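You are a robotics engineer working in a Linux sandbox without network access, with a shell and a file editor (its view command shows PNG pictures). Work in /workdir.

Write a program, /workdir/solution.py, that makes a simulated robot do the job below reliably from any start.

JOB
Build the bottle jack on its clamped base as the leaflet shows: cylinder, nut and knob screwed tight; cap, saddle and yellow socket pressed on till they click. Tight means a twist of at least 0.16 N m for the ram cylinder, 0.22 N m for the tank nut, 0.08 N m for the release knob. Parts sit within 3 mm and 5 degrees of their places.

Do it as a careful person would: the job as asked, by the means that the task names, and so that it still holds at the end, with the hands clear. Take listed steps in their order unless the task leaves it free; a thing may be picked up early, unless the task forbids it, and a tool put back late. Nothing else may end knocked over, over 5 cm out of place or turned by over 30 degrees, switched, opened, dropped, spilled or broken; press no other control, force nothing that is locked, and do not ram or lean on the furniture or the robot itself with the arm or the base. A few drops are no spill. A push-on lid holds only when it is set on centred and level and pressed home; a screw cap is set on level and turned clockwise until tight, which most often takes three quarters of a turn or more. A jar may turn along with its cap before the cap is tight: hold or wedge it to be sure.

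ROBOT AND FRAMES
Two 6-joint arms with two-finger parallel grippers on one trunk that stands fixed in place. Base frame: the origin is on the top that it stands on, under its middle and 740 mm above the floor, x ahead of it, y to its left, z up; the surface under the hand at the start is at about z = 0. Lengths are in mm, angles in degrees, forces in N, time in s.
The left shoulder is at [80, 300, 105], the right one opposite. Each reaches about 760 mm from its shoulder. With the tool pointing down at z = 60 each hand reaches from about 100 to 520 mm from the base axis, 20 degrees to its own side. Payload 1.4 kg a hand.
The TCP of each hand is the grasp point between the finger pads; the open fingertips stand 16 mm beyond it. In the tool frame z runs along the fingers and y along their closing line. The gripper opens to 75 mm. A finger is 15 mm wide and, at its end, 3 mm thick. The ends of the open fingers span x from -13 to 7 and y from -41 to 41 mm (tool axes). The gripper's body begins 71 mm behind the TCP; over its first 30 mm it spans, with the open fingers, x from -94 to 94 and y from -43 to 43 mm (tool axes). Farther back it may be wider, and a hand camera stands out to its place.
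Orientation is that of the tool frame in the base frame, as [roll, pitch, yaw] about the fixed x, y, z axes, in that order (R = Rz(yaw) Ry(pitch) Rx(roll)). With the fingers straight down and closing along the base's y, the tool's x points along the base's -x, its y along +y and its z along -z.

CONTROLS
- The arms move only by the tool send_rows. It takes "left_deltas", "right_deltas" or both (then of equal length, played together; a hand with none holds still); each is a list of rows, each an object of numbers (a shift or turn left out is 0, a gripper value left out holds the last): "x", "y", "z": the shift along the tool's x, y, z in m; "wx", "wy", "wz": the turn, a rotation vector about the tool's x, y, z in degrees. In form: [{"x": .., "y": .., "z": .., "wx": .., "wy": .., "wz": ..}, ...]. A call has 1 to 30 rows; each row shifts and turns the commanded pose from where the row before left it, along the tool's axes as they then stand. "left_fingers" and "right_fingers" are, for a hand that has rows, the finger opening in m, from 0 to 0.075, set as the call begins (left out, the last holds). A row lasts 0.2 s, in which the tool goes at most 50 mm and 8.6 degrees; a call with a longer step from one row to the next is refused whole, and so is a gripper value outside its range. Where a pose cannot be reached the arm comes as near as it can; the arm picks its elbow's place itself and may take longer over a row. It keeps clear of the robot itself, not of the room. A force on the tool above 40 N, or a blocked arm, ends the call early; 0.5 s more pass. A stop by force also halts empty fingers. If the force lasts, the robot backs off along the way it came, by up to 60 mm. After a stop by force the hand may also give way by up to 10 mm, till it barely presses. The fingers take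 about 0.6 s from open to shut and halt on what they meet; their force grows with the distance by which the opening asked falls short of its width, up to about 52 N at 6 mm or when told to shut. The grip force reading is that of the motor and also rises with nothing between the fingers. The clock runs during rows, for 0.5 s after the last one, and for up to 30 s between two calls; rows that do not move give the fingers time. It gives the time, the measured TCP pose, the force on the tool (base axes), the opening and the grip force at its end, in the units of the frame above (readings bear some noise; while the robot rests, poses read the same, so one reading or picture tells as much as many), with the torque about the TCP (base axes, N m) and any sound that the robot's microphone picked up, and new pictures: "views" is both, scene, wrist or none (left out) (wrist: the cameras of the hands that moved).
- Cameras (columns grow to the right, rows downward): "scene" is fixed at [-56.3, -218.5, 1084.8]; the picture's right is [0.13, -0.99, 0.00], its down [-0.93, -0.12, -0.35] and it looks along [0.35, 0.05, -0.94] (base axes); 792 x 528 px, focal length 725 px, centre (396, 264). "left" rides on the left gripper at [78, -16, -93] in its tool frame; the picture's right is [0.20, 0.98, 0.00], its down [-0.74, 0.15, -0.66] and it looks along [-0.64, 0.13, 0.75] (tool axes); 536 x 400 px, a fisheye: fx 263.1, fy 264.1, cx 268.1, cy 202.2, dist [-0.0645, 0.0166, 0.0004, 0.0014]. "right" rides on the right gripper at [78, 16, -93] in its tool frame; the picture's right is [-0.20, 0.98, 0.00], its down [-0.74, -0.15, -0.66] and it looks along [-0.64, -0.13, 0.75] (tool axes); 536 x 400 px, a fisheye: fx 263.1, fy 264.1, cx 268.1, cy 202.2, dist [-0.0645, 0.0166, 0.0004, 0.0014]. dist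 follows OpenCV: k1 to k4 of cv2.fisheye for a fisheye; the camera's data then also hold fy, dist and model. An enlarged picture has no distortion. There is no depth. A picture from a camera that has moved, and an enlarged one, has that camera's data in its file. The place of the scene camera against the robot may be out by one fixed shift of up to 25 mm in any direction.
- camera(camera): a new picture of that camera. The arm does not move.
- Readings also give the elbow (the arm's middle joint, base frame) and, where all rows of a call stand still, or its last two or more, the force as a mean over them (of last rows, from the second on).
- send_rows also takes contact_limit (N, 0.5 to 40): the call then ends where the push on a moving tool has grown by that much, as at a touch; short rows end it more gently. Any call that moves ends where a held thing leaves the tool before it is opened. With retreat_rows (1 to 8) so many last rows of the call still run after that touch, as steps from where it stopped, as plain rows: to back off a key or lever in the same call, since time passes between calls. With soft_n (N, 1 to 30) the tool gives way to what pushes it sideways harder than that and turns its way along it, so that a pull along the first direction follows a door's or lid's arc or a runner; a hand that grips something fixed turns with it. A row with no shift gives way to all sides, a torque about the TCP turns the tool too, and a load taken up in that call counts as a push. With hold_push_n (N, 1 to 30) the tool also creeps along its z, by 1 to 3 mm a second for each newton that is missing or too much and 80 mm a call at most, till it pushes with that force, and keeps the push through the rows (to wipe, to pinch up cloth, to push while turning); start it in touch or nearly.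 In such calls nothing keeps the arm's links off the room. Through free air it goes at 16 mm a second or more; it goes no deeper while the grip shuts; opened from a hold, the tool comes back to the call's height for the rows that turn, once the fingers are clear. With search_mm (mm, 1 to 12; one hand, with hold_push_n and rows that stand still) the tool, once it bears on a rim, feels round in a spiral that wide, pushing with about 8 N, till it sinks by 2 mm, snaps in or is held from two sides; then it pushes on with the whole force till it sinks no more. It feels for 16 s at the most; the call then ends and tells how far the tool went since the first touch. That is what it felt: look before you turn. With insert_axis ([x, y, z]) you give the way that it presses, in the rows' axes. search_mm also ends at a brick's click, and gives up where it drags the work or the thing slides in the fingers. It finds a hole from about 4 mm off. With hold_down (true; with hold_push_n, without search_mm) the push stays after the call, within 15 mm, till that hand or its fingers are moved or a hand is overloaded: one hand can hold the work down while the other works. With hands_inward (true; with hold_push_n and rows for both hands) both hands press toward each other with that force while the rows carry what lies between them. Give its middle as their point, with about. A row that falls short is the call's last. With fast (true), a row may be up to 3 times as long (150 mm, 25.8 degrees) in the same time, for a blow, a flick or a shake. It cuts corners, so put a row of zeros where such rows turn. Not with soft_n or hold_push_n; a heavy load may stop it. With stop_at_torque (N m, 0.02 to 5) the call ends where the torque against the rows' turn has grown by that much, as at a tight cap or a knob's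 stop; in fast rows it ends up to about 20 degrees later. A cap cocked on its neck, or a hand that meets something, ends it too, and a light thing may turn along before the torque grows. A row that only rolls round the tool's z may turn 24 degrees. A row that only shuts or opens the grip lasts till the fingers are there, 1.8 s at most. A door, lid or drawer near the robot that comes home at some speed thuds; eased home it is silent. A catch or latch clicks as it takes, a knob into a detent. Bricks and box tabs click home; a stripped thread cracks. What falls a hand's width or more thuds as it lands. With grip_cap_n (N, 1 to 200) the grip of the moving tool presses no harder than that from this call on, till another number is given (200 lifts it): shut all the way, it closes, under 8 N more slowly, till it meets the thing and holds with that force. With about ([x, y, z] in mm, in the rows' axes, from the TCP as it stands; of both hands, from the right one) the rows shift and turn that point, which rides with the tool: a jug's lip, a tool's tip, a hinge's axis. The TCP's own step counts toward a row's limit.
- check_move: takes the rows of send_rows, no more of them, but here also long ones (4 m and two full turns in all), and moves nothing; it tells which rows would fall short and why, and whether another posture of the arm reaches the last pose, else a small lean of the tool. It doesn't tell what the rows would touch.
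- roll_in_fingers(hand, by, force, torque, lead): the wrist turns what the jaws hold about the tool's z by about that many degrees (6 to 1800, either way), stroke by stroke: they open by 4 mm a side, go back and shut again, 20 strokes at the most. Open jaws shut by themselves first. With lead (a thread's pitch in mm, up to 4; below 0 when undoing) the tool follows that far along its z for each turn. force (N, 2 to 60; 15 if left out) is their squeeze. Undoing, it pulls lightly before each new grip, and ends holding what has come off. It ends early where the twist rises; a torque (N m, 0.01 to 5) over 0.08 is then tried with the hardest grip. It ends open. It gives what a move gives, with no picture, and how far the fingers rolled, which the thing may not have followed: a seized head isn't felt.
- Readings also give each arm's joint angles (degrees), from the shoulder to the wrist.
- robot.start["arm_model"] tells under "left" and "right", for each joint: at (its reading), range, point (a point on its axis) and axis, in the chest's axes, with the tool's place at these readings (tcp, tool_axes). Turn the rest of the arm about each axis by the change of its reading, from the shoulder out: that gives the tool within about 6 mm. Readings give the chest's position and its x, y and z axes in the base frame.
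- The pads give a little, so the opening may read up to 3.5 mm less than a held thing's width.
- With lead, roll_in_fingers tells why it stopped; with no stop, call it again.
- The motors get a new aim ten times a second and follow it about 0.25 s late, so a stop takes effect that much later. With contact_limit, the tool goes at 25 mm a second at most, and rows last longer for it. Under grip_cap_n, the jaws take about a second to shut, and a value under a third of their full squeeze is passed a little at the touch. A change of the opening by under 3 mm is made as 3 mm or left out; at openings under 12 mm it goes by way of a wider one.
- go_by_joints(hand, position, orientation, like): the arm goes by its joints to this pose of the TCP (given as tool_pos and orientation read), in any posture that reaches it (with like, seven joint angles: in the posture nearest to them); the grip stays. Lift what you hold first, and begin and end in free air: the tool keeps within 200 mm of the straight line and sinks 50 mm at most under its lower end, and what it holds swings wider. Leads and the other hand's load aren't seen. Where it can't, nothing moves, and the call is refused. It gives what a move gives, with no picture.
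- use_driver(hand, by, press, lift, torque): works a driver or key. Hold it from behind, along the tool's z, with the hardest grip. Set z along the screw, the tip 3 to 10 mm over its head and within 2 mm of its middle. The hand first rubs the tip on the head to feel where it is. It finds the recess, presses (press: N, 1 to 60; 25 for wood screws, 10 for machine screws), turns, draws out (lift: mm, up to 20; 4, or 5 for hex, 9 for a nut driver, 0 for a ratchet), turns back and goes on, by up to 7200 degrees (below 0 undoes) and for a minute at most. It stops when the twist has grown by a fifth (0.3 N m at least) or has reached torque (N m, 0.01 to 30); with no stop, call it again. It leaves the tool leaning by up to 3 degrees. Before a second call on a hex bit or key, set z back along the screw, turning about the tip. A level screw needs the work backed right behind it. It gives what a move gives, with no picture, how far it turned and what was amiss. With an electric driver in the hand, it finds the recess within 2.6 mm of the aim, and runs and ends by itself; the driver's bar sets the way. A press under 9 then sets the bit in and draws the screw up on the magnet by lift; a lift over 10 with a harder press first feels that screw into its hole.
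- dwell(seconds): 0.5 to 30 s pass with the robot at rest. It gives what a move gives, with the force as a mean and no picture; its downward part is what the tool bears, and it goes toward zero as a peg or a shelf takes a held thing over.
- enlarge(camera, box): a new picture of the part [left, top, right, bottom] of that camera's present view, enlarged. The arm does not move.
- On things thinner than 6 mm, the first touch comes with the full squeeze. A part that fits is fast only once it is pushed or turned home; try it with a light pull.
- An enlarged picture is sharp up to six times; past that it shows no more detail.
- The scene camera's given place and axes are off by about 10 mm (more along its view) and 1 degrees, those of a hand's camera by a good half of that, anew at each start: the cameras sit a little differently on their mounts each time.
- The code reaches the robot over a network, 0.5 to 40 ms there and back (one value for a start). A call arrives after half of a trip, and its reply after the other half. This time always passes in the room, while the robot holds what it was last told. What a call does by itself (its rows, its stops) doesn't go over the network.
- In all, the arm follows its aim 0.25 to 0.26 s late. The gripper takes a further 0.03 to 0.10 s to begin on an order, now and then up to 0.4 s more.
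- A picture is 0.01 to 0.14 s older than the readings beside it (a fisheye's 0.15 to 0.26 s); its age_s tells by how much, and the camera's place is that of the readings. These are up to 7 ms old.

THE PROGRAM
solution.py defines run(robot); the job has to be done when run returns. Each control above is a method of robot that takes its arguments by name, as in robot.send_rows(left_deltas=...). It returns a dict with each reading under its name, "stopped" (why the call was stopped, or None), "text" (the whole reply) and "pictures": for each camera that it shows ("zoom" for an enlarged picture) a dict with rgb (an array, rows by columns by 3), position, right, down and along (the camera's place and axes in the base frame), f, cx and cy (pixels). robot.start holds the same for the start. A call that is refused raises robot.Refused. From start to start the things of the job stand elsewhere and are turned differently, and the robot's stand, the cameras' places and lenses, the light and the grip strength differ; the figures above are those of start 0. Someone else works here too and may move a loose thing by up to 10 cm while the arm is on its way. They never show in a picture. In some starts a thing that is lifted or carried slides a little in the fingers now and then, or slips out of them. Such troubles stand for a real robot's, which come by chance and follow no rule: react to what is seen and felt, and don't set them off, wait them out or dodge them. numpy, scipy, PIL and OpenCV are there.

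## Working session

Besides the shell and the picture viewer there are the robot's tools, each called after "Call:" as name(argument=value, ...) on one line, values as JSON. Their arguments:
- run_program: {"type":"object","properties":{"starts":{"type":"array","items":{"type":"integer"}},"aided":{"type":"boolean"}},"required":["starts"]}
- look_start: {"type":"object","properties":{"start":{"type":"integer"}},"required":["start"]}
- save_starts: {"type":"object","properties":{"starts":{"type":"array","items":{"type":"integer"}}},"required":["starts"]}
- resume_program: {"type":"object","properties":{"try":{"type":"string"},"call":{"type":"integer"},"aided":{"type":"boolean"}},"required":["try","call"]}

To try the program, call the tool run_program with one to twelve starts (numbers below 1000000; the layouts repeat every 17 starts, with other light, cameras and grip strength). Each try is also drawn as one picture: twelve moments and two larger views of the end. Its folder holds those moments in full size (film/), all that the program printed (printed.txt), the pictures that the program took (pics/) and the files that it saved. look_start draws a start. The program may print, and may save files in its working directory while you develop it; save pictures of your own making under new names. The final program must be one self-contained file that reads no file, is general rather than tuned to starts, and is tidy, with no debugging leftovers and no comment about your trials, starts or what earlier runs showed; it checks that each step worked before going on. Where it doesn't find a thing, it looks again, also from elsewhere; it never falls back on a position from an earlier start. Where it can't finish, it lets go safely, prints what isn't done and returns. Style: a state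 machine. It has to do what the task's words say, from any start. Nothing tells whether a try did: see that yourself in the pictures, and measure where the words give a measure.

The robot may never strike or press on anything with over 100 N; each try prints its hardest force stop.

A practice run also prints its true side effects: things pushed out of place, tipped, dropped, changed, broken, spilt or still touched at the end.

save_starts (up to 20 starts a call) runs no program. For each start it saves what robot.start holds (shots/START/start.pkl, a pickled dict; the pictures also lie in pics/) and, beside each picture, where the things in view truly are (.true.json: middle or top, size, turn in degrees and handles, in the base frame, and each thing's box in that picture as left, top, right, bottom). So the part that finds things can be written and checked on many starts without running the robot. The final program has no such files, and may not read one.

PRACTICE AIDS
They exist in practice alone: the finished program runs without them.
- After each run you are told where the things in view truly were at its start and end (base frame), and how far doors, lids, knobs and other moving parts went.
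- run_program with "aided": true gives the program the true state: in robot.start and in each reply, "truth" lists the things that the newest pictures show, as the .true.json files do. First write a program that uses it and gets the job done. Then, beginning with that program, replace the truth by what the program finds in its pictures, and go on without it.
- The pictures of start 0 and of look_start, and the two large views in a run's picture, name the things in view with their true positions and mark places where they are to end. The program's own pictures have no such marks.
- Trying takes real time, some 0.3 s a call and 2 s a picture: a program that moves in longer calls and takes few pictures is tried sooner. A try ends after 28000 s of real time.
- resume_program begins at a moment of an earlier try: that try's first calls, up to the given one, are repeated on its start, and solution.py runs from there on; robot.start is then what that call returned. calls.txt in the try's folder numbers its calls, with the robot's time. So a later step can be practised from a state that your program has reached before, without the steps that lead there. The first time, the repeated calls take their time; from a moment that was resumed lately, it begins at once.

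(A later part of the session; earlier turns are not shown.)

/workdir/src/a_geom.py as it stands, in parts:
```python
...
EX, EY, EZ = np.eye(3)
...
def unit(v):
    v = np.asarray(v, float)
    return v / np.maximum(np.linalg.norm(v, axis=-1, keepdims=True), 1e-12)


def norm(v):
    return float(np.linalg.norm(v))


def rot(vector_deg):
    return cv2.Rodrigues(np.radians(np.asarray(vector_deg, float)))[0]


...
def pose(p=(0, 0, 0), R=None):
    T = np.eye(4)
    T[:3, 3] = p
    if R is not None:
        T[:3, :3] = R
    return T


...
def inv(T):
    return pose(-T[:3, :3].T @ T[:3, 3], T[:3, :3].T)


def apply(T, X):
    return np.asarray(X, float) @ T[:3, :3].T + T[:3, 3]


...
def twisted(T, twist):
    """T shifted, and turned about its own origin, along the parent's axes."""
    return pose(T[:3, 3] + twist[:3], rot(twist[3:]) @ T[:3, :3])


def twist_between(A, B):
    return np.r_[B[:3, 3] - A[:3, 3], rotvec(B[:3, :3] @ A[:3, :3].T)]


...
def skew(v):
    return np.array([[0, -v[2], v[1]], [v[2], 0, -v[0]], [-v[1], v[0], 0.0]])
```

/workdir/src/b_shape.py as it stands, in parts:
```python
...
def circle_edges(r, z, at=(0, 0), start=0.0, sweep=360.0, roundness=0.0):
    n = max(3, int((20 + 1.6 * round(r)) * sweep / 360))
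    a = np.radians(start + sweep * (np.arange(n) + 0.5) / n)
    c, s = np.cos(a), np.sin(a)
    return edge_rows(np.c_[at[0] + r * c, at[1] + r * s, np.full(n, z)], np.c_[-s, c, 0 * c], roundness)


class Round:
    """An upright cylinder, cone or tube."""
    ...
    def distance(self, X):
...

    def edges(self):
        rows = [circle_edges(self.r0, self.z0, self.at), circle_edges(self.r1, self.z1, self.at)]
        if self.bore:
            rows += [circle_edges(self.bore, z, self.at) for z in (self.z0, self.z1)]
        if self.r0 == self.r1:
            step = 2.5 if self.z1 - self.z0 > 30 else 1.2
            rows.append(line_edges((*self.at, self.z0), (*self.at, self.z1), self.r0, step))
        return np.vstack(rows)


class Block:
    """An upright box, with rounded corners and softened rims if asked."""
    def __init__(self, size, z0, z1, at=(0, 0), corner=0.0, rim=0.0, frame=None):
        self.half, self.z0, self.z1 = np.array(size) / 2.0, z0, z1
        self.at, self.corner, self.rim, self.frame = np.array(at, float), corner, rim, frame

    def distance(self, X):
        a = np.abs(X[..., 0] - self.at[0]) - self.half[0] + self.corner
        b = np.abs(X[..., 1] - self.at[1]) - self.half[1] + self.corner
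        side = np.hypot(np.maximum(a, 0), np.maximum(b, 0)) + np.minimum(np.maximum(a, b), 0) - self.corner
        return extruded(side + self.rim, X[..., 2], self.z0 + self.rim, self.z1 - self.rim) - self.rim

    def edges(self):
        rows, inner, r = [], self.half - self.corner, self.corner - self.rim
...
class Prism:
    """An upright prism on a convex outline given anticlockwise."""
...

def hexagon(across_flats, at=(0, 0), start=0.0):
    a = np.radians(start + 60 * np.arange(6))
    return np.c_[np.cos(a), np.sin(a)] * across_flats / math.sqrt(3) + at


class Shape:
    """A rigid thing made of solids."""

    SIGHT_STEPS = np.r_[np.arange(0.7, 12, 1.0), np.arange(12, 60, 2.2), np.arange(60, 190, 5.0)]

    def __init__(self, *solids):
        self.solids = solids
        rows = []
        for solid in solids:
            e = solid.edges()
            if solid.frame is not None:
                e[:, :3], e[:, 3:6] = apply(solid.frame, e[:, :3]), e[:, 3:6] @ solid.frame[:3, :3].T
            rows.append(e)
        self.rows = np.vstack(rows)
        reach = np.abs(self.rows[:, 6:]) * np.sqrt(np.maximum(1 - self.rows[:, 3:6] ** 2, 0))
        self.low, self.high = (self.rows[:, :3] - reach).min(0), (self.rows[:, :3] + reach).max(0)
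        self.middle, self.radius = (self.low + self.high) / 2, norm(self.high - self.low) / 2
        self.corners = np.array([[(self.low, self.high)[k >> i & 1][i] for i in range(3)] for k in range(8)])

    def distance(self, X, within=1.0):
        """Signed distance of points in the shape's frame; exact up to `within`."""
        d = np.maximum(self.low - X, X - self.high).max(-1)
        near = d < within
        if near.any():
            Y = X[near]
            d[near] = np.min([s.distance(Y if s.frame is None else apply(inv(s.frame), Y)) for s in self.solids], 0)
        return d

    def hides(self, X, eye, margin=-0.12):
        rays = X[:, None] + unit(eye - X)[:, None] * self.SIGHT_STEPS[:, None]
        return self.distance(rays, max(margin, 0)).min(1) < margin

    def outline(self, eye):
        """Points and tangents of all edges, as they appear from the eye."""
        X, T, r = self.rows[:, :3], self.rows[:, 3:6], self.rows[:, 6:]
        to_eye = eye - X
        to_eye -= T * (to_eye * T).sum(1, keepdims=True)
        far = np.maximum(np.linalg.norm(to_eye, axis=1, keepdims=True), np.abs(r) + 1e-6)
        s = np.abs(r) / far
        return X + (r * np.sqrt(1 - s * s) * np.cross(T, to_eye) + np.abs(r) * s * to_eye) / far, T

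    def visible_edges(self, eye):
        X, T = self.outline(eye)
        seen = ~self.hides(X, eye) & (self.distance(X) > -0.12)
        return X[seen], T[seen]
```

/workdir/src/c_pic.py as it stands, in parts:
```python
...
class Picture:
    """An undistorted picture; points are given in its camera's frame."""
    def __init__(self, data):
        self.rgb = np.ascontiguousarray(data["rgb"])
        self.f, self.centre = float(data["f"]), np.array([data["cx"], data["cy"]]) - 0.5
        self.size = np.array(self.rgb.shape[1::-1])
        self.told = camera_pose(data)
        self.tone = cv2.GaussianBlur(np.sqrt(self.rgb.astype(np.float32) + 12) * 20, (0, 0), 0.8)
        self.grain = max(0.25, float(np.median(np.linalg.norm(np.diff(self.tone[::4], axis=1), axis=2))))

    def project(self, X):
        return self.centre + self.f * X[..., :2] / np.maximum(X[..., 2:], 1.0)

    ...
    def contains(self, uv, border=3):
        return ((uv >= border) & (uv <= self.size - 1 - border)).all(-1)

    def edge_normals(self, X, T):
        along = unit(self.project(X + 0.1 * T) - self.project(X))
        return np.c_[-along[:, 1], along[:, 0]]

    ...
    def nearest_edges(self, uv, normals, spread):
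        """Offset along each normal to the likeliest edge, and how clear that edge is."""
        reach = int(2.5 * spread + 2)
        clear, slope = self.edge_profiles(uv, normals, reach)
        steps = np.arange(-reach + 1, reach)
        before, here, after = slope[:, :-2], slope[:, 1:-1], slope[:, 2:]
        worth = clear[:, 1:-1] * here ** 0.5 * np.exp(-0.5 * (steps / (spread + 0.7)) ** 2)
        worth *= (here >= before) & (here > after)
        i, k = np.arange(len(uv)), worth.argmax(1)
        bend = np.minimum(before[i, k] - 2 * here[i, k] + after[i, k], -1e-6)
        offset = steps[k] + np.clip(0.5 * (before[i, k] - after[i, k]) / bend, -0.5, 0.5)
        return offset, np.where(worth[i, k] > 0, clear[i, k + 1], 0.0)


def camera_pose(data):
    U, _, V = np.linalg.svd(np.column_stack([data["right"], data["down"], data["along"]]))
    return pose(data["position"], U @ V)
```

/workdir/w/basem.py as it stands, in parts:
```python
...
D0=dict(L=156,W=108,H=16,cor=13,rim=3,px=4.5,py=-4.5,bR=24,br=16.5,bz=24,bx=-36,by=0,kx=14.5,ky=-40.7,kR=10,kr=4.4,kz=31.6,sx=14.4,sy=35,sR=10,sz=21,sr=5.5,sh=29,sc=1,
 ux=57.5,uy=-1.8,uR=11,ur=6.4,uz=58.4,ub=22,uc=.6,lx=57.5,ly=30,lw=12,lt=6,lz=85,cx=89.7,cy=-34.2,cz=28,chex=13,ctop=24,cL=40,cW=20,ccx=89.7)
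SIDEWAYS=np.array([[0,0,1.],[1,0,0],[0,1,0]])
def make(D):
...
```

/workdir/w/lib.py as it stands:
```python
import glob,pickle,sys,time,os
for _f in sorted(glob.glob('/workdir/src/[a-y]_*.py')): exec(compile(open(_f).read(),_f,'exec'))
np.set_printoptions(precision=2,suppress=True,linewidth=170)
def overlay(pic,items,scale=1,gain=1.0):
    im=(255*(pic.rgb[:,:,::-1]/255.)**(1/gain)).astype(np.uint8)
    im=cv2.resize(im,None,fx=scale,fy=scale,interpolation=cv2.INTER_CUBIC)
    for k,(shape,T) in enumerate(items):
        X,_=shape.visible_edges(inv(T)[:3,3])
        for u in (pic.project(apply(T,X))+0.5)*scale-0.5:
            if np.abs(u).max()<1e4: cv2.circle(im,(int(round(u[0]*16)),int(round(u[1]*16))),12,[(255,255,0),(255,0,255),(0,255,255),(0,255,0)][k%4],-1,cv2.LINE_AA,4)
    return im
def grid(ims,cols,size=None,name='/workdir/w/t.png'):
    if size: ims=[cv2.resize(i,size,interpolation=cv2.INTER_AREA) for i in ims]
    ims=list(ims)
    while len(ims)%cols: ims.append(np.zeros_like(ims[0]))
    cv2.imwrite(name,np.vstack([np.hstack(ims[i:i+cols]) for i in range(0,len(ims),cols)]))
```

View /workdir/w/t.png

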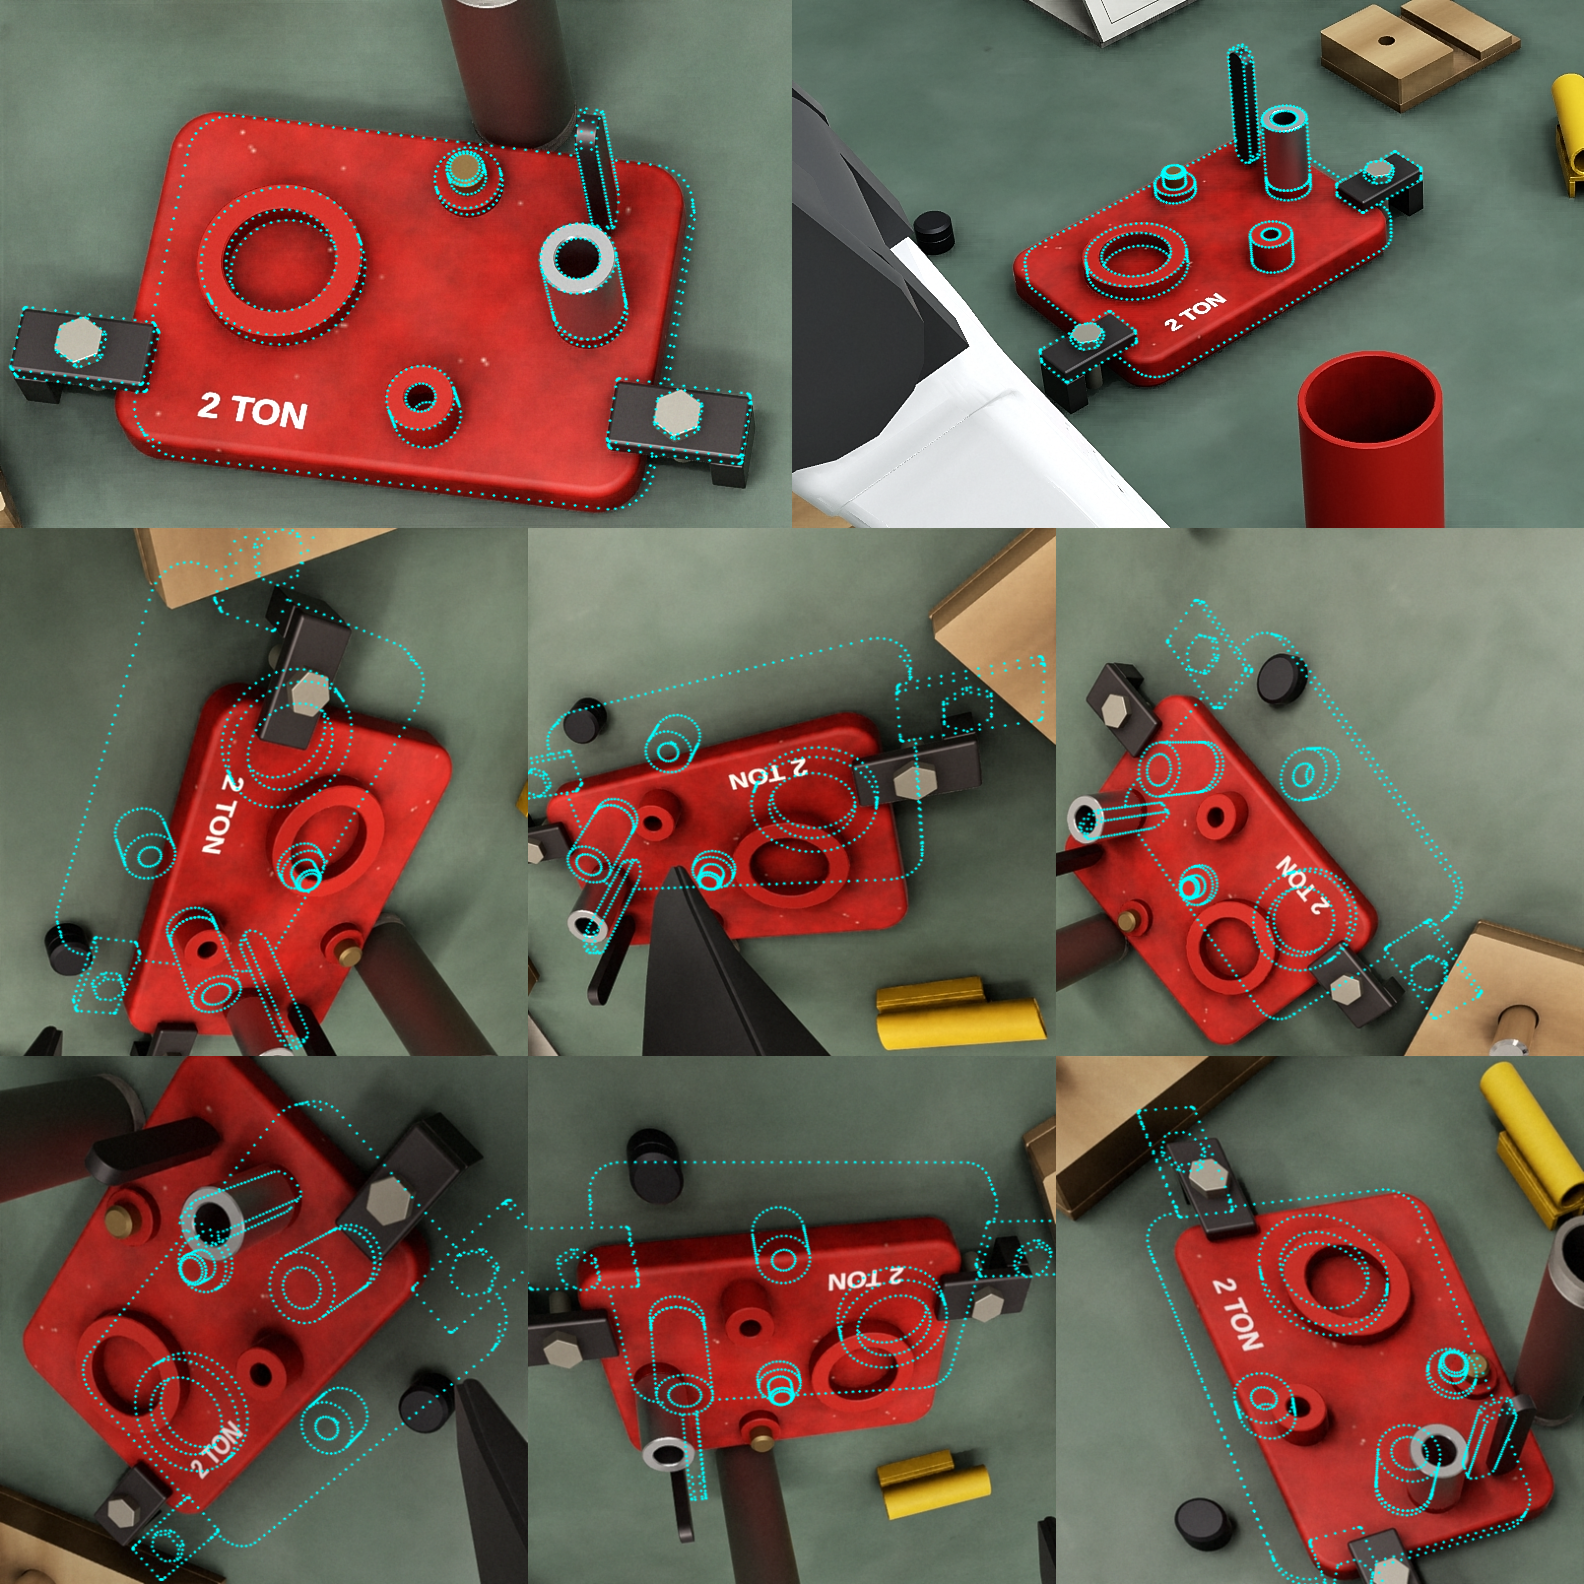

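View /workdir/w/t2.png

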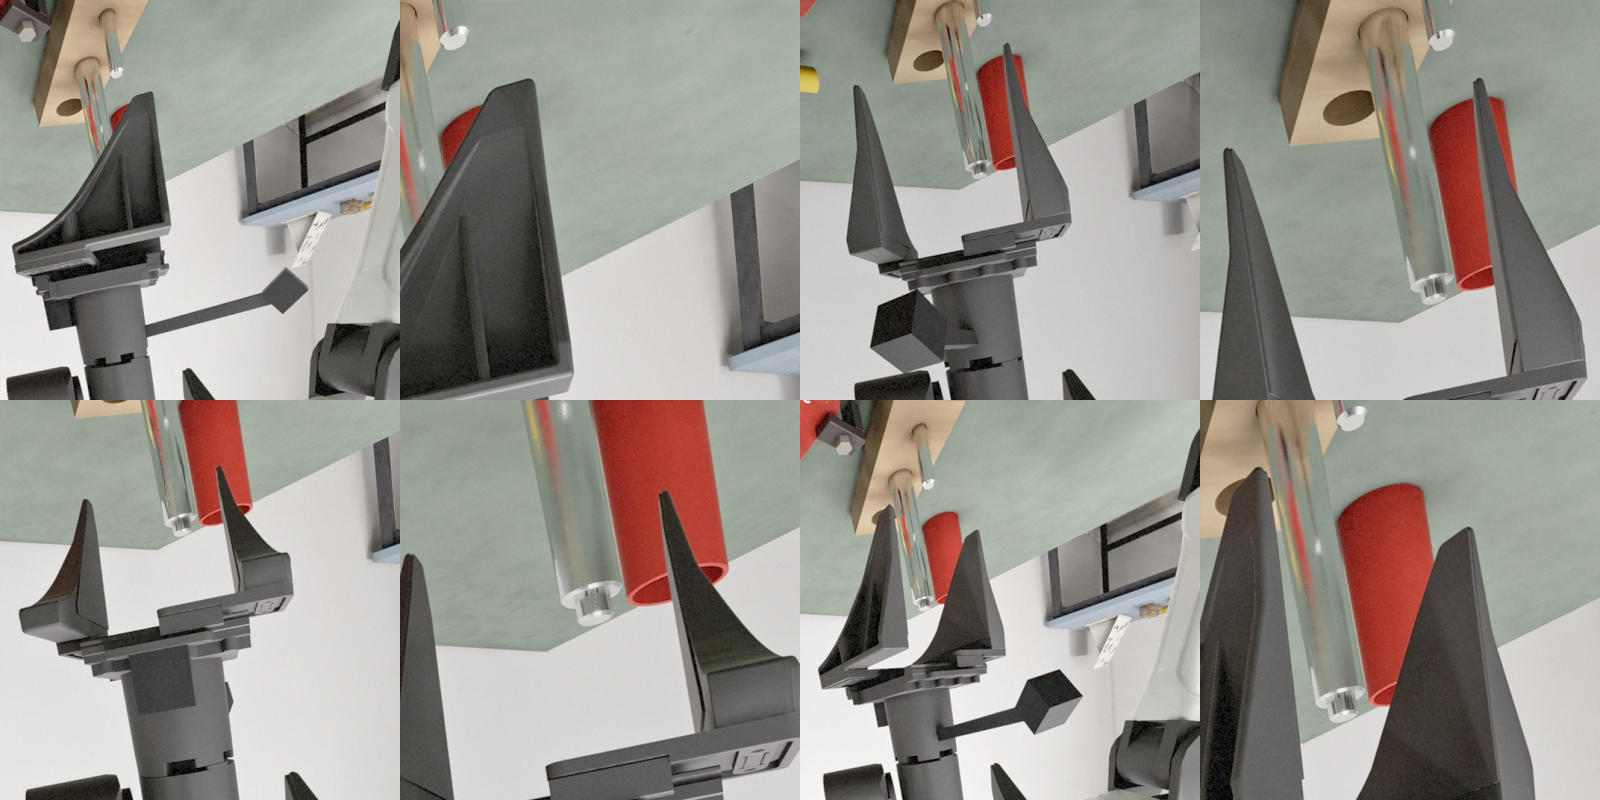

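```bash
cd /workdir; python3 - <<'E'
s=open('src/c_pic.py').read()
s=s.replace('''        return offset, np.where(worth[i, k] > 0, clear[i, k + 1], 0.0)

''','''        return offset, np.where(worth[i, k] > 0, clear[i, k + 1], 0.0)

    def direction_maps(self, shrink):
        """For each of twelve directions, a small map of how clearly an edge faces that way."""
        if shrink not in self.maps:
            w, h = self.size // shrink
            small = cv2.resize(self.tone[:h * shrink, :w * shrink], (w, h), interpolation=cv2.INTER_AREA)
            gx, gy = (cv2.Sobel(small, -1, *d, scale=0.125) for d in ((1, 0), (0, 1)))
            xx, xy, yy = (gx * gx).sum(2), (gx * gy).sum(2), (gy * gy).sum(2)
            energy = xx + yy + 2.5 ** 2 + self.grain ** 2
            maps = []
            for a in np.arange(12) * math.pi / 6:
                facing = np.maximum((xx - yy) * math.cos(a) + 2 * xy * math.sin(a), 0) / energy
                m = (facing * facing / np.maximum((xx + yy) / energy, 1e-3)).astype(np.float32)
                maps.append(cv2.GaussianBlur(m, (0, 0), 0.7))
            busy = cv2.GaussianBlur(sum(maps) / 12, (0, 0), 2.5)
            self.maps[shrink] = np.array(maps) - 0.7 * busy
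        return self.maps[shrink]

    def shift_scores(self, uv, normals, shrink, reach):
        """Mean edge support of these samples for every shift within reach (in shrunk pixels)."""
        maps = np.pad(self.direction_maps(shrink), ((0, 0), (2 * reach + 1,) * 2, (2 * reach + 1,) * 2))
        cells = np.round((uv + 0.5) / shrink - 0.5).astype(int) + reach + 1
        facing = np.round(np.arctan2(normals[:, 1], normals[:, 0]) * 12 / math.pi).astype(int) % 12
        n = 2 * reach + 1
        total = np.zeros((n, n), np.float32)
        for (u, v), k in zip(cells, facing):
            if 0 <= u <= maps.shape[2] - n and 0 <= v <= maps.shape[1] - n:
                total += maps[k, v:v + n, u:u + n]
        return total / max(len(uv), 1)

''').replace('''        self.grain =''','''        self.maps = {}
        self.grain =''')
s+='''class Fit:
    """A shape's pose in a picture's camera frame, refined on the picture's edges.

    `guess` and `cov` are the prior. `hidden(X)` tells which points other things cover.
    """

    def __init__(self, picture, shape, guess, cov, hidden=None):
        self.picture, self.shape, self.guess, self.hidden = picture, shape, guess, hidden
        self.prior = np.linalg.inv(cov)
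        self.T, self.info, self.pull = guess, np.zeros((6, 6)), np.zeros(6)
        self.score, self.share = 0.0, 0.0

    def samples(self, T, covered=True):
        X, tangents = self.shape.visible_edges(inv(T)[:3, 3])
        X, tangents = apply(T, X), tangents @ T[:3, :3].T
        keep = (X[:, 2] > 15) & (np.abs((unit(X) * tangents).sum(1)) < 0.985)
        if covered:
            keep &= self.picture.contains(self.picture.project(X))
            if self.hidden and keep.any():
                keep[keep] = ~self.hidden(X[keep])
            self.share = float(keep.mean()) if len(keep) else 0.0
        return X[keep], self.picture.edge_normals(X[keep], tangents[keep])

    def jacobian(self, X, normals, T):
        g = np.c_[normals, -(normals * X[:, :2]).sum(1) / X[:, 2]] * (self.picture.f / X[:, 2:])
        return np.c_[g, np.radians(np.cross(X - T[:3, 3], g))]

    def solve(self, J, offsets, weights, T):
        info = (J.T * weights) @ J
        pull = (J.T * weights) @ offsets
        return np.linalg.solve(info + self.prior, pull - self.prior @ twist_between(self.guess, T)), info, pull

    def refine(self, spreads=(4, 2.5, 1.5, 1, 0.8)):
        for spread in spreads:
            X, normals = self.samples(self.T)
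            if len(X) < 12:
                self.score = 0.0
                return self
            offsets, clear = self.picture.nearest_edges(self.picture.project(X), normals, spread)
            J, left = self.jacobian(X, normals, self.T), offsets
            trust = 1 / (0.6 ** 2 + 0.07 ** 2 * len(X))
            for width in (1.5, 0.9, 0.6, 0.45):
                agree = clear / (1 + (left / (width * spread + 0.5)) ** 2) ** 2
                step, self.info, pull = self.solve(J, offsets, agree * trust, self.T)
                left = offsets - J @ step
            self.T, self.pull = twisted(self.T, step), pull - self.info @ step
            self.score = float(np.mean(clear * np.exp(-0.5 * (left / 1.3) ** 2)))
        return self

    def starts(self, variants, count):
        """The likeliest poses, found by sliding the outline of each variant over the picture."""
        picture, found = self.picture, []
        middle = apply(self.guess, self.shape.middle)
        J = self.jacobian(np.array([middle, middle]), np.eye(2), self.guess)
        extent = picture.f * self.shape.radius / max(middle[2], 30)
        shrink = int(np.clip(extent / 35, 1, 5))
        cov = J @ np.linalg.solve(self.prior, J.T) / shrink ** 2 + np.eye(2)
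        reach = int(min(3.2 * math.sqrt(cov.diagonal().max()), 260 / shrink))
        shifts = np.stack(np.meshgrid(*[np.arange(-reach, reach + 1)] * 2), -1)
        unlikely = 0.008 * ((shifts @ np.linalg.inv(cov)) * shifts).sum(-1)
        for T in variants:
            X, normals = self.samples(T, covered=reach < 15)
            if len(X) < 12:
                continue
            X, normals = X[::len(X) // 250 + 1], normals[::len(X) // 250 + 1]
            scores = picture.shift_scores(picture.project(X), normals, shrink, reach) - unlikely
            peaks = np.argwhere(scores >= cv2.dilate(scores, np.ones((5, 5))))
            for v, u in peaks[np.argsort(-scores[tuple(peaks.T)])[:count]]:
                gain = np.linalg.solve(self.prior, J.T) @ np.linalg.inv((cov - 0.99 * np.eye(2)) * shrink ** 2)
                found.append((scores[v, u], twisted(T, gain @ (shifts[v, u] * shrink))))
        found.sort(key=lambda f: -f[0])
        return [T for score, T in found[:count] if score > 0.75 * found[0][0]], shrink

    def search(self, variants=None, count=3):
        """The best of the fits from several starts."""
        starts, shrink = self.starts(variants or [self.guess], count)
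        best = None
        for self.T in starts:
            self.refine([2.0 * shrink, 1.3 * shrink, 0.8 * shrink + 0.5, 0.4 * shrink + 0.6])
            off = twist_between(self.guess, self.T)
            merit = self.score * min(1.0, 0.6 + self.share) - 0.003 * off @ self.prior @ off
            if best is None or merit > best[0]:
                best = merit, self.T
        if best is None:
            return self
        self.T = best[1]
        return self.refine((1.5, 1, 0.8))


def spreads(*sigmas):
    return np.diag(np.square(np.array(sigmas, float)))


'''
open('src/c_pic.py','w').write(s)
E
cd w; cat > basefit.py <<'E'
from basem import *
D=dict(D0,px=0,py=-4.5,L=156,W=110,lz=83)
B=make(D);res=[]
for s in (0,17,4):
    O=pickle.load(open(f'../runs/007_start{s}/out.pkl','rb'))
    W=pose((365,O['truth']['valve stand']['centre'][1]+190,0),rot(EZ*-90))
    t=time.time();sc=[]
    for d in O['base']:
        p=Picture(d);G=inv(p.told)@W
        J=np.eye(6);J[:3,3:]=-np.radians(skew(G[:3,3]))
        cov=J@spreads(12,12,12,3,3,3)@J.T+spreads(5,5,5,1,1,3)
        v=unit(G[:3,3])
        f=Fit(p,B,G,cov).search([twisted(G,np.r_[v*a,v*b]) for a in(-15,0,15) for b in(-4,0,4)]).refine()
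        res.append((s,d,f.T,f.score));sc.append(f.score)
    print(s,time.time()-t,np.array(sc),p.grain)
pickle.dump(res,open('basefit.pkl','wb'))
E
python3 basefit.py
```

```text
0 168.298748254776 [0.63 0.62 0.64 0.59 0.67 0.63 0.62 0.63 0.58 0.58 0.59 0.66 0.63 0.6  0.68 0.7  0.58 0.64 0.64 0.61 0.57 0.6  0.56 0.62 0.57 0.69 0.62 0.63 0.59 0.62 0.57 0.56 0.57
 0.56 0.63 0.62 0.59 0.67 0.62 0.63 0.68 0.6  0.6  0.61 0.59 0.6  0.67 0.62 0.6  0.61 0.68 0.69 0.59 0.58 0.59 0.6  0.64 0.57 0.55 0.57 0.59 0.55 0.66 0.6  0.61 0.6
 0.65 0.64 0.55 0.62 0.63 0.62 0.63 0.6  0.55 0.55 0.54 0.66 0.67 0.67 0.62 0.7  0.6  0.67 0.6  0.56 0.57 0.56 0.64 0.66 0.63 0.63 0.68 0.61 0.56 0.63 0.58 0.58 0.57
 0.68 0.62 0.63 0.56 0.63 0.58 0.54 0.7  0.6  0.61 0.61] 1.348202109336853
17 167.8962516784668 [0.61 0.6  0.59 0.56 0.62 0.59 0.58 0.59 0.57 0.57 0.57 0.63 0.61 0.58 0.66 0.65 0.59 0.62 0.64 0.58 0.55 0.55 0.54 0.57 0.55 0.66 0.58 0.6  0.53 0.56 0.53 0.52 0.52
 0.59 0.63 0.59 0.56 0.64 0.6  0.63 0.58 0.58 0.54 0.58 0.5  0.65 0.59 0.55 0.59 0.65 0.66 0.58 0.54 0.55 0.53 0.58 0.62 0.57 0.55 0.55 0.59 0.53 0.63 0.57 0.57 0.58
 0.64 0.62 0.54 0.63 0.61 0.63 0.59 0.58 0.53 0.53 0.53 0.64 0.64 0.64 0.62 0.67 0.58 0.64 0.58 0.54 0.54 0.53 0.58 0.62 0.61 0.54 0.61 0.59 0.54 0.62 0.52 0.52 0.52
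 0.66 0.6  0.61 0.55 0.6  0.56 0.52 0.67 0.56 0.56 0.56] 1.5727369785308838
4 164.3146231174469 [0.61 0.55 0.64 0.59 0.6  0.61 0.58 0.63 0.67 0.67 0.66 0.68 0.58 0.58 0.59 0.64 0.68 0.63 0.6  0.58 0.59 0.58 0.61 0.54 0.59 0.67 0.65 0.48 0.64 0.65 0.62 0.62 0.62
 0.64 0.62 0.61 0.67 0.63 0.47 0.59 0.62 0.6  0.61 0.61 0.55 0.61 0.6  0.67 0.57 0.55 0.59 0.63 0.5  0.51 0.5  0.6  0.59 0.64 0.62 0.62 0.59 0.62 0.56 0.59 0.6  0.59
 0.6  0.6  0.57 0.56 0.66 0.63 0.64 0.67 0.6  0.61 0.62 0.67 0.57 0.63 0.64 0.66 0.56 0.64 0.62 0.61 0.61 0.61 0.66 0.57 0.6  0.51 0.58 0.58 0.65 0.56 0.64 0.64 0.65
 0.59 0.64 0.61 0.48 0.61 0.57 0.53 0.57 0.5  0.5  0.49] 1.0552685260772705
```

```bash
cd /workdir; python3 - <<'E'
s=open('src/b_shape.py').read()
s=s.replace('''    def edges(self):
        rows = [circle_edges(self.r0''','''    def blocks(self, X, D, margin):
        t0, t1 = between_heights(X, D, self.z0 - margin, self.z1 + margin)
        P, D = X[:, :2] - self.at, D[:, :2]
        nearest = np.clip(-(P * D).sum(1) / ((D * D).sum(1) + 1e-9), t0, t1)
        hit = (t0 < t1) & (np.hypot(*(P + nearest[:, None] * D).T) < min(self.r0, self.r1) + margin)
        return hit & leaves_bore(P, D, t0, t1, self.bore - margin) if self.bore else hit

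    def edges(self):
        rows = [circle_edges(self.r0''')
s=s.replace('''corner, rim, frame

''','''corner, rim, frame
        a = np.radians([0, 45, 90, 90, 135, 180, 180, 225, 270, 270, 315, 360])
        signs = np.array([(1, 1), (-1, 1), (-1, -1), (1, -1)])
        outline = signs * (self.half - corner)
        if corner:
            outline = np.repeat(outline, 3, 0) + np.c_[np.cos(a), np.sin(a)] * (corner - 0.3 * rim)
        self.blocks = Prism(outline, z0 + 0.3 * rim, z1 - 0.3 * rim).blocks

''')
s=s.replace('''    def edges(self):
        rows = [circle_edges(self.bore''','''    def blocks(self, X, D, margin):
        t0, t1 = between_heights(X, D, self.z0 - margin, self.z1 + margin)
        rate = D[:, :2] @ self.normals.T + 1e-12
        t = (self.offsets + margin - X[:, :2] @ self.normals.T) / rate
        t0 = np.maximum(t0, np.where(rate < 0, t, 0).max(1))
        t1 = np.minimum(t1, np.where(rate > 0, t, 1).min(1))
        return (t0 < t1) & leaves_bore(X[:, :2], D[:, :2], t0, t1, self.bore - margin) if self.bore else t0 < t1

    def edges(self):
        rows = [circle_edges(self.bore''')
s=s.replace('''def hexagon(''','''def between_heights(X, D, z0, z1):
    """The stretch of each line from X to X + D that lies between two heights."""
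    rate = D[:, 2] + 1e-12
    a, b = (z0 - X[:, 2]) / rate, (z1 - X[:, 2]) / rate
    return np.maximum(np.minimum(a, b), 0), np.minimum(np.maximum(a, b), 1)


def leaves_bore(P, D, t0, t1, bore):
    return np.maximum(np.hypot(*(P + t0[:, None] * D).T), np.hypot(*(P + t1[:, None] * D).T)) > bore


def hexagon(''')
a=s.index('    SIGHT_STEPS');b=s.index('    def __init__(self, *solids)')
s=s[:a]+s[b:]
s=s.replace('''        self.solids = solids
''','''        self.solids = [(s, None if s.frame is None else inv(s.frame)) for s in solids]
        self.last_view = None
''')
s=s.replace("s.distance(Y if s.frame is None else apply(inv(s.frame), Y)) for s in self.solids","s.distance(Y if back is None else apply(back, Y)) for s, back in self.solids")
a=s.index('        rays = X[:, None]');b=s.index('    def outline')
s=s[:a]+'''        """Which of these points the shape covers from the eye."""
        hit, D = np.zeros(len(X), bool), eye - X
        for solid, back in self.solids:
            hit |= solid.blocks(*((X, D) if back is None else (apply(back, X), D @ back[:3, :3].T)), margin)
        return hit

'''+s[b:]
s=s.replace('''        seen = ~self.hides(X, eye) & (self.distance(X) > -0.12)
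        return X[seen], T[seen]''','''        if self.last_view is None or norm(eye - self.last_view[0]) > 0.015 * norm(eye - self.middle):
            self.last_view = eye, ~self.hides(X, eye) & (self.distance(X) > -0.12)
        return X[self.last_view[1]], T[self.last_view[1]]''')
open('src/b_shape.py','w').write(s)
E
cd w; cat > dims.py <<'E'
from lib import *
def refine_dims(make,D,free,views,iters=5,cov=spreads(50,50,50,10,10,10),verbose=True,pri=3.0,sp=(3,2,1.5,1,1,1,1,1)):
    """views: list of [Picture,T(,hidden)]"""
    D=dict(D)
    for it in range(iters):
        B=make(D);Bs=[]
        for k in free:
            for e in (0.001,-0.001):
                b=make(dict(D,**{k:D[k]+e}))
                if len(b.rows)==len(B.rows): break
            Bs.append((b,e))
        H=np.eye(len(free))/pri**2;g=np.zeros(len(free));sc=[]
        for v in views:
            p,T=v[:2];hid=v[2] if len(v)>2 else None
            c=cov(T) if callable(cov) else cov
            f=Fit(p,B,T,c,hid).refine((sp[it],1));T=v[1]=f.T;sc.append(f.score)
            eye=inv(T)[:3,3];X,Tg=B.outline(eye);m=~B.hides(X,eye)&(B.distance(X)>-.12)&p.contains(p.project(apply(T,X)))
            if hid: m&=~hid(apply(T,X))
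            Xc=apply(T,X[m]);n=p.edge_normals(Xc,Tg[m]@T[:3,:3].T);uv=p.project(Xc)
            off,cl=p.nearest_edges(uv,n,sp[it]);J=f.jacobian(Xc,n,T)
            Jd=np.array([((p.project(apply(T,b.outline(eye)[0][m]))-uv)*n).sum(1)/e for b,e in Bs]).T
            w=cl**2/(1+(off/(0.7*sp[it]+.5))**2)**2
            A=np.linalg.inv((J.T*w)@J+np.linalg.inv(c));C=(Jd.T*w)@J
            H+=(Jd.T*w)@Jd-C@A@C.T;g+=(Jd.T*w)@off-C@A@((J.T*w)@off)
        d=np.linalg.solve(H,g)
        for k,x in zip(free,d): D[k]+=x
        if verbose: print(it,round(np.mean(sc),3),round(np.min(sc),3))
    sd=np.sqrt(np.diag(np.linalg.inv(H)))
    print(' '.join(f'{k}={D[k]:.2f}'+(f'(±{s:.2f})' if s>.05 else '') for k,s in zip(free,sd)))
    return D
E
cat > basefit2.py <<'E'
from basem import *
from dims import refine_dims
D=dict(D0,px=0,py=-4.5,L=156,W=110,lz=83)
res=pickle.load(open('basefit.pkl','rb'))
V=[[Picture(d),T] for s,d,T,sc in res[::4]]
t=time.time()
D=refine_dims(make,D,[k for k in D if k not in('px','py','L','bz','by')],V,8)
print(time.time()-t)
pickle.dump(D,open('D.pkl','wb'))
grid([overlay(V[i][0],[(make(D),V[i][1])],1.5) for i in (15,60)],2)
E
python3 basefit2.py
```

```text
Traceback (most recent call last):
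  File "/workdir/w/basefit2.py", line 7, in <module>
    D=refine_dims(make,D,[k for k in D if k not in('px','py','L','bz','by')],V,8)
  File "/workdir/w/dims.py", line 21, in refine_dims
    Jd=np.array([((p.project(apply(T,b.outline(eye)[0][m]))-uv)*n).sum(1)/e for b,e in Bs]).T
                                     ~~~~~~~~~~~~~~~~~^^^
IndexError: boolean index did not match indexed array along axis 0; size of axis is 2166 but size of corresponding boolean axis is 2169
```

View /workdir/w/t.png

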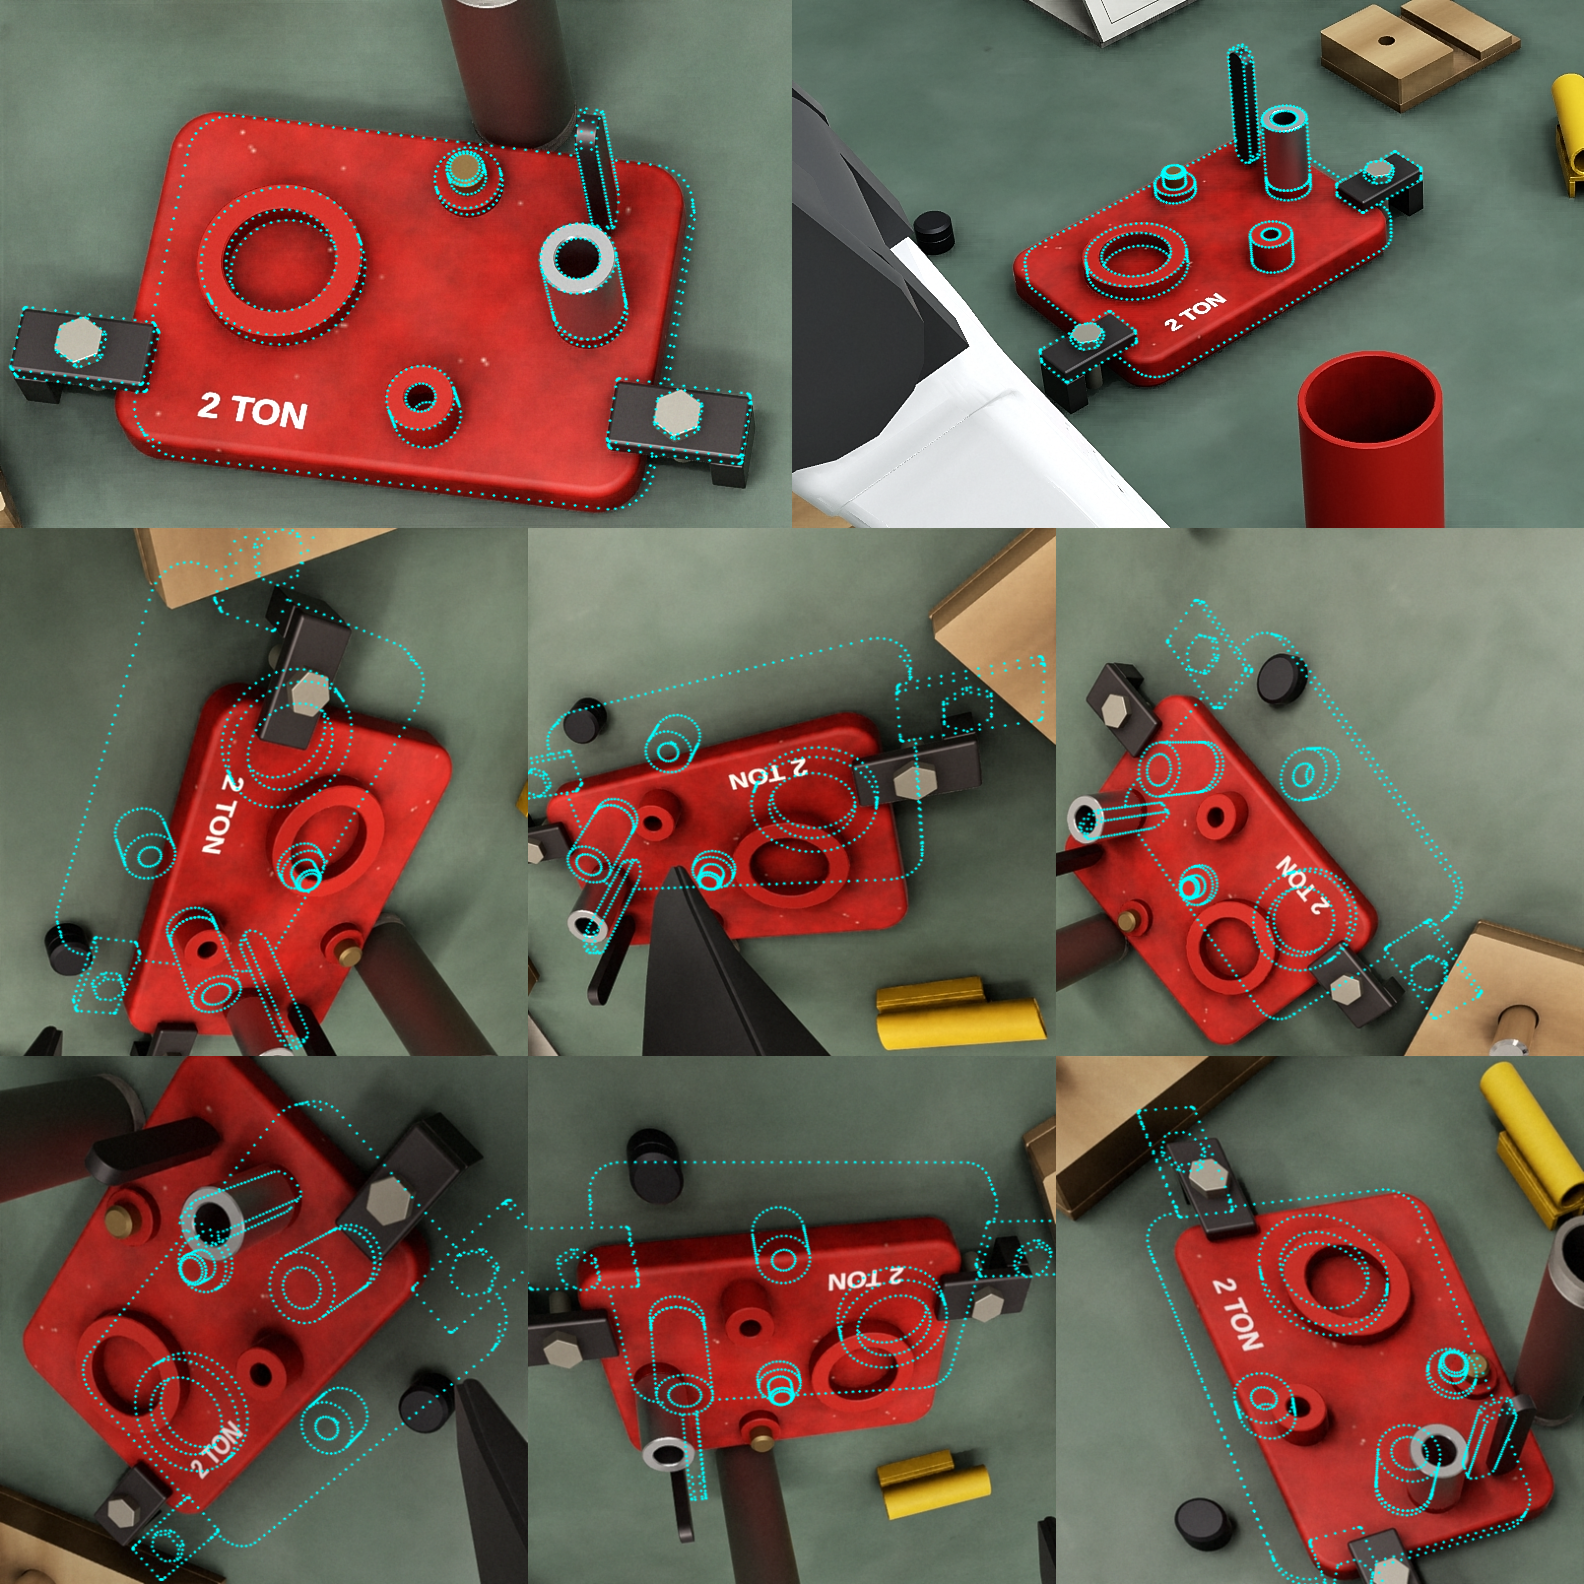

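```bash
cd /workdir/w; rm t.png; sed -i 's/^    D=dict(D)$/    D={k:v+(0.003+0.0071*(i%7)+0.0031*i\/7 if k in free else 0) for i,(k,v) in enumerate(D.items())}/' dims.py; python3 basefit2.py
```

```text
0 0.584 0.464
1 0.687 0.552
2 0.7 0.568
3 0.705 0.575
4 0.707 0.578
5 0.707 0.579
6 0.707 0.579
7 0.707 0.58
W=107.88 H=15.45 cor=14.15 rim=1.35 bR=24.38 br=16.58 bx=-36.32 kx=14.14 ky=-40.22 kR=9.86 kr=4.13 kz=31.24 sx=14.04 sy=34.37 sR=10.07 sz=21.21 sr=5.76 sh=29.47 sc=1.38 ux=56.40 uy=-1.82 uR=11.02 ur=6.11 uz=57.31 ub=21.87 uc=0.63(±3.00) lx=56.37 ly=28.35 lw=11.52 lt=5.65 lz=81.86 cx=88.66 cy=-34.07 cz=27.88 chex=13.02 ctop=22.70 cL=39.46 cW=19.43 ccx=88.63
20.08072590827942
```

```bash
cd /workdir/w; cat > basefit3.py <<'E'
from basem import *
from dims import refine_dims
D=dict(L=155,W=107,H=16,H0=0,H1=16,cor=14,rim=1.4,px=36,py=-4.5,bR=24.2,br=16.45,bz=25,kx=50,ky=-40,kR=9.8,kr=4.1,kz=32,sx=50,sy=34,sR=10,sz=22,sr=5.7,sh=30.3,sc=1.3,
 ux=92,uy=-2,uR=11,ur=6.1,uz=58,ub=22,ubR=11,lx=92,ly=28,lw=11.5,lt=5.6,lz=82.3,lb=16,cx=88,cy=-34,cz=28.8,chex=13,ctop=23.7,cL=39.2,cW=19.3,cb=16,bf=16)
def make(D):
    g=type('o',(),D)
    a=np.radians(np.linspace(0,180,7));arc=np.c_[np.cos(a),np.sin(a)]*g.lw/2
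    S=[Block((g.L,g.W),g.H0,g.H1,(g.px,g.py),g.cor,g.rim),Round(g.H,g.bz,g.bR,bore=g.br),Round(g.H,g.kz,g.kR,bore=g.kr,at=(g.kx,g.ky)),
     Round(g.H,g.sz,g.sR,at=(g.sx,g.sy)),Round(g.sz,g.sh-g.sc,g.sr,at=(g.sx,g.sy)),Round(g.sh-g.sc,g.sh,g.sr,g.sr-g.sc,at=(g.sx,g.sy)),
     Round(g.H,g.uz,g.uR,bore=g.ur,at=(g.ux,g.uy)),
     Prism(np.vstack([arc+(0,g.lz-g.lw/2),-arc+(0,g.lb+g.lw/2)]),-g.lt/2,g.lt/2,frame=pose((g.lx,g.ly,0),SIDEWAYS))]
    for s in (1,-1): S+=[Prism(hexagon(g.chex,(36+s*g.cx,g.cy),30),g.ctop,g.cz),Block((g.cL,g.cW),g.cb,g.ctop,(36+s*g.cx,g.cy),1.01,1)]
    return Shape(*S)
if __name__=='__main__':
    res=pickle.load(open('basefit.pkl','rb'))
    def conv(T):
        T=T@pose((-36.3,0,-1));T[:3,3]*=.992;return T
    V=[[Picture(d),conv(T)] for s,d,T,sc in res[::4]]
    D['H1']=15.9
    D=refine_dims(make,D,[k for k in D if k not in('ux','uy','bz','ub','ubR','bf')],V,6)
    B=make(D);pickle.dump(D,open('D.pkl','wb'))
    ii=np.argsort([-v[0].f/v[1][2,3] for v in V])[[0,3]]
    grid([overlay(V[i][0],[(B,V[i][1])],1.5,1.4) for i in ii],2)
    out=[]
    for s,d,T,sc in res:
        f=Fit(Picture(d),B,conv(T),spreads(50,50,50,10,10,10)).refine();d.pop('rgb')
        out.append((s,d,f.T,f.info))
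    print(np.sqrt(np.diag(np.linalg.inv(f.info))))
    pickle.dump(out,open('poses.pkl','wb'))
E
python3 basefit3.py
```

```text
0 0.709 0.594
1 0.715 0.612
2 0.726 0.621
3 0.728 0.622
4 0.728 0.624
5 0.728 0.624
L=155.18 W=107.18 H=16.63 H0=0.72 H1=15.02 cor=13.58 rim=0.00 px=36.07 py=-4.06 bR=24.26 br=16.44 kx=50.02 ky=-40.06 kR=9.81 kr=4.11 kz=32.15 sx=50.01 sy=34.06 sR=10.03 sz=22.27 sr=5.71 sh=30.44 sc=1.37 uR=10.94 ur=6.06 uz=58.14 lx=92.01 ly=28.00 lw=11.46 lt=5.60 lz=82.51 lb=16.45(±0.05) cx=87.96 cy=-33.92 cz=28.80 chex=12.93 ctop=23.60 cL=39.21 cW=19.34 cb=16.42
[0.11 0.1  0.35 0.07 0.08 0.09]
```

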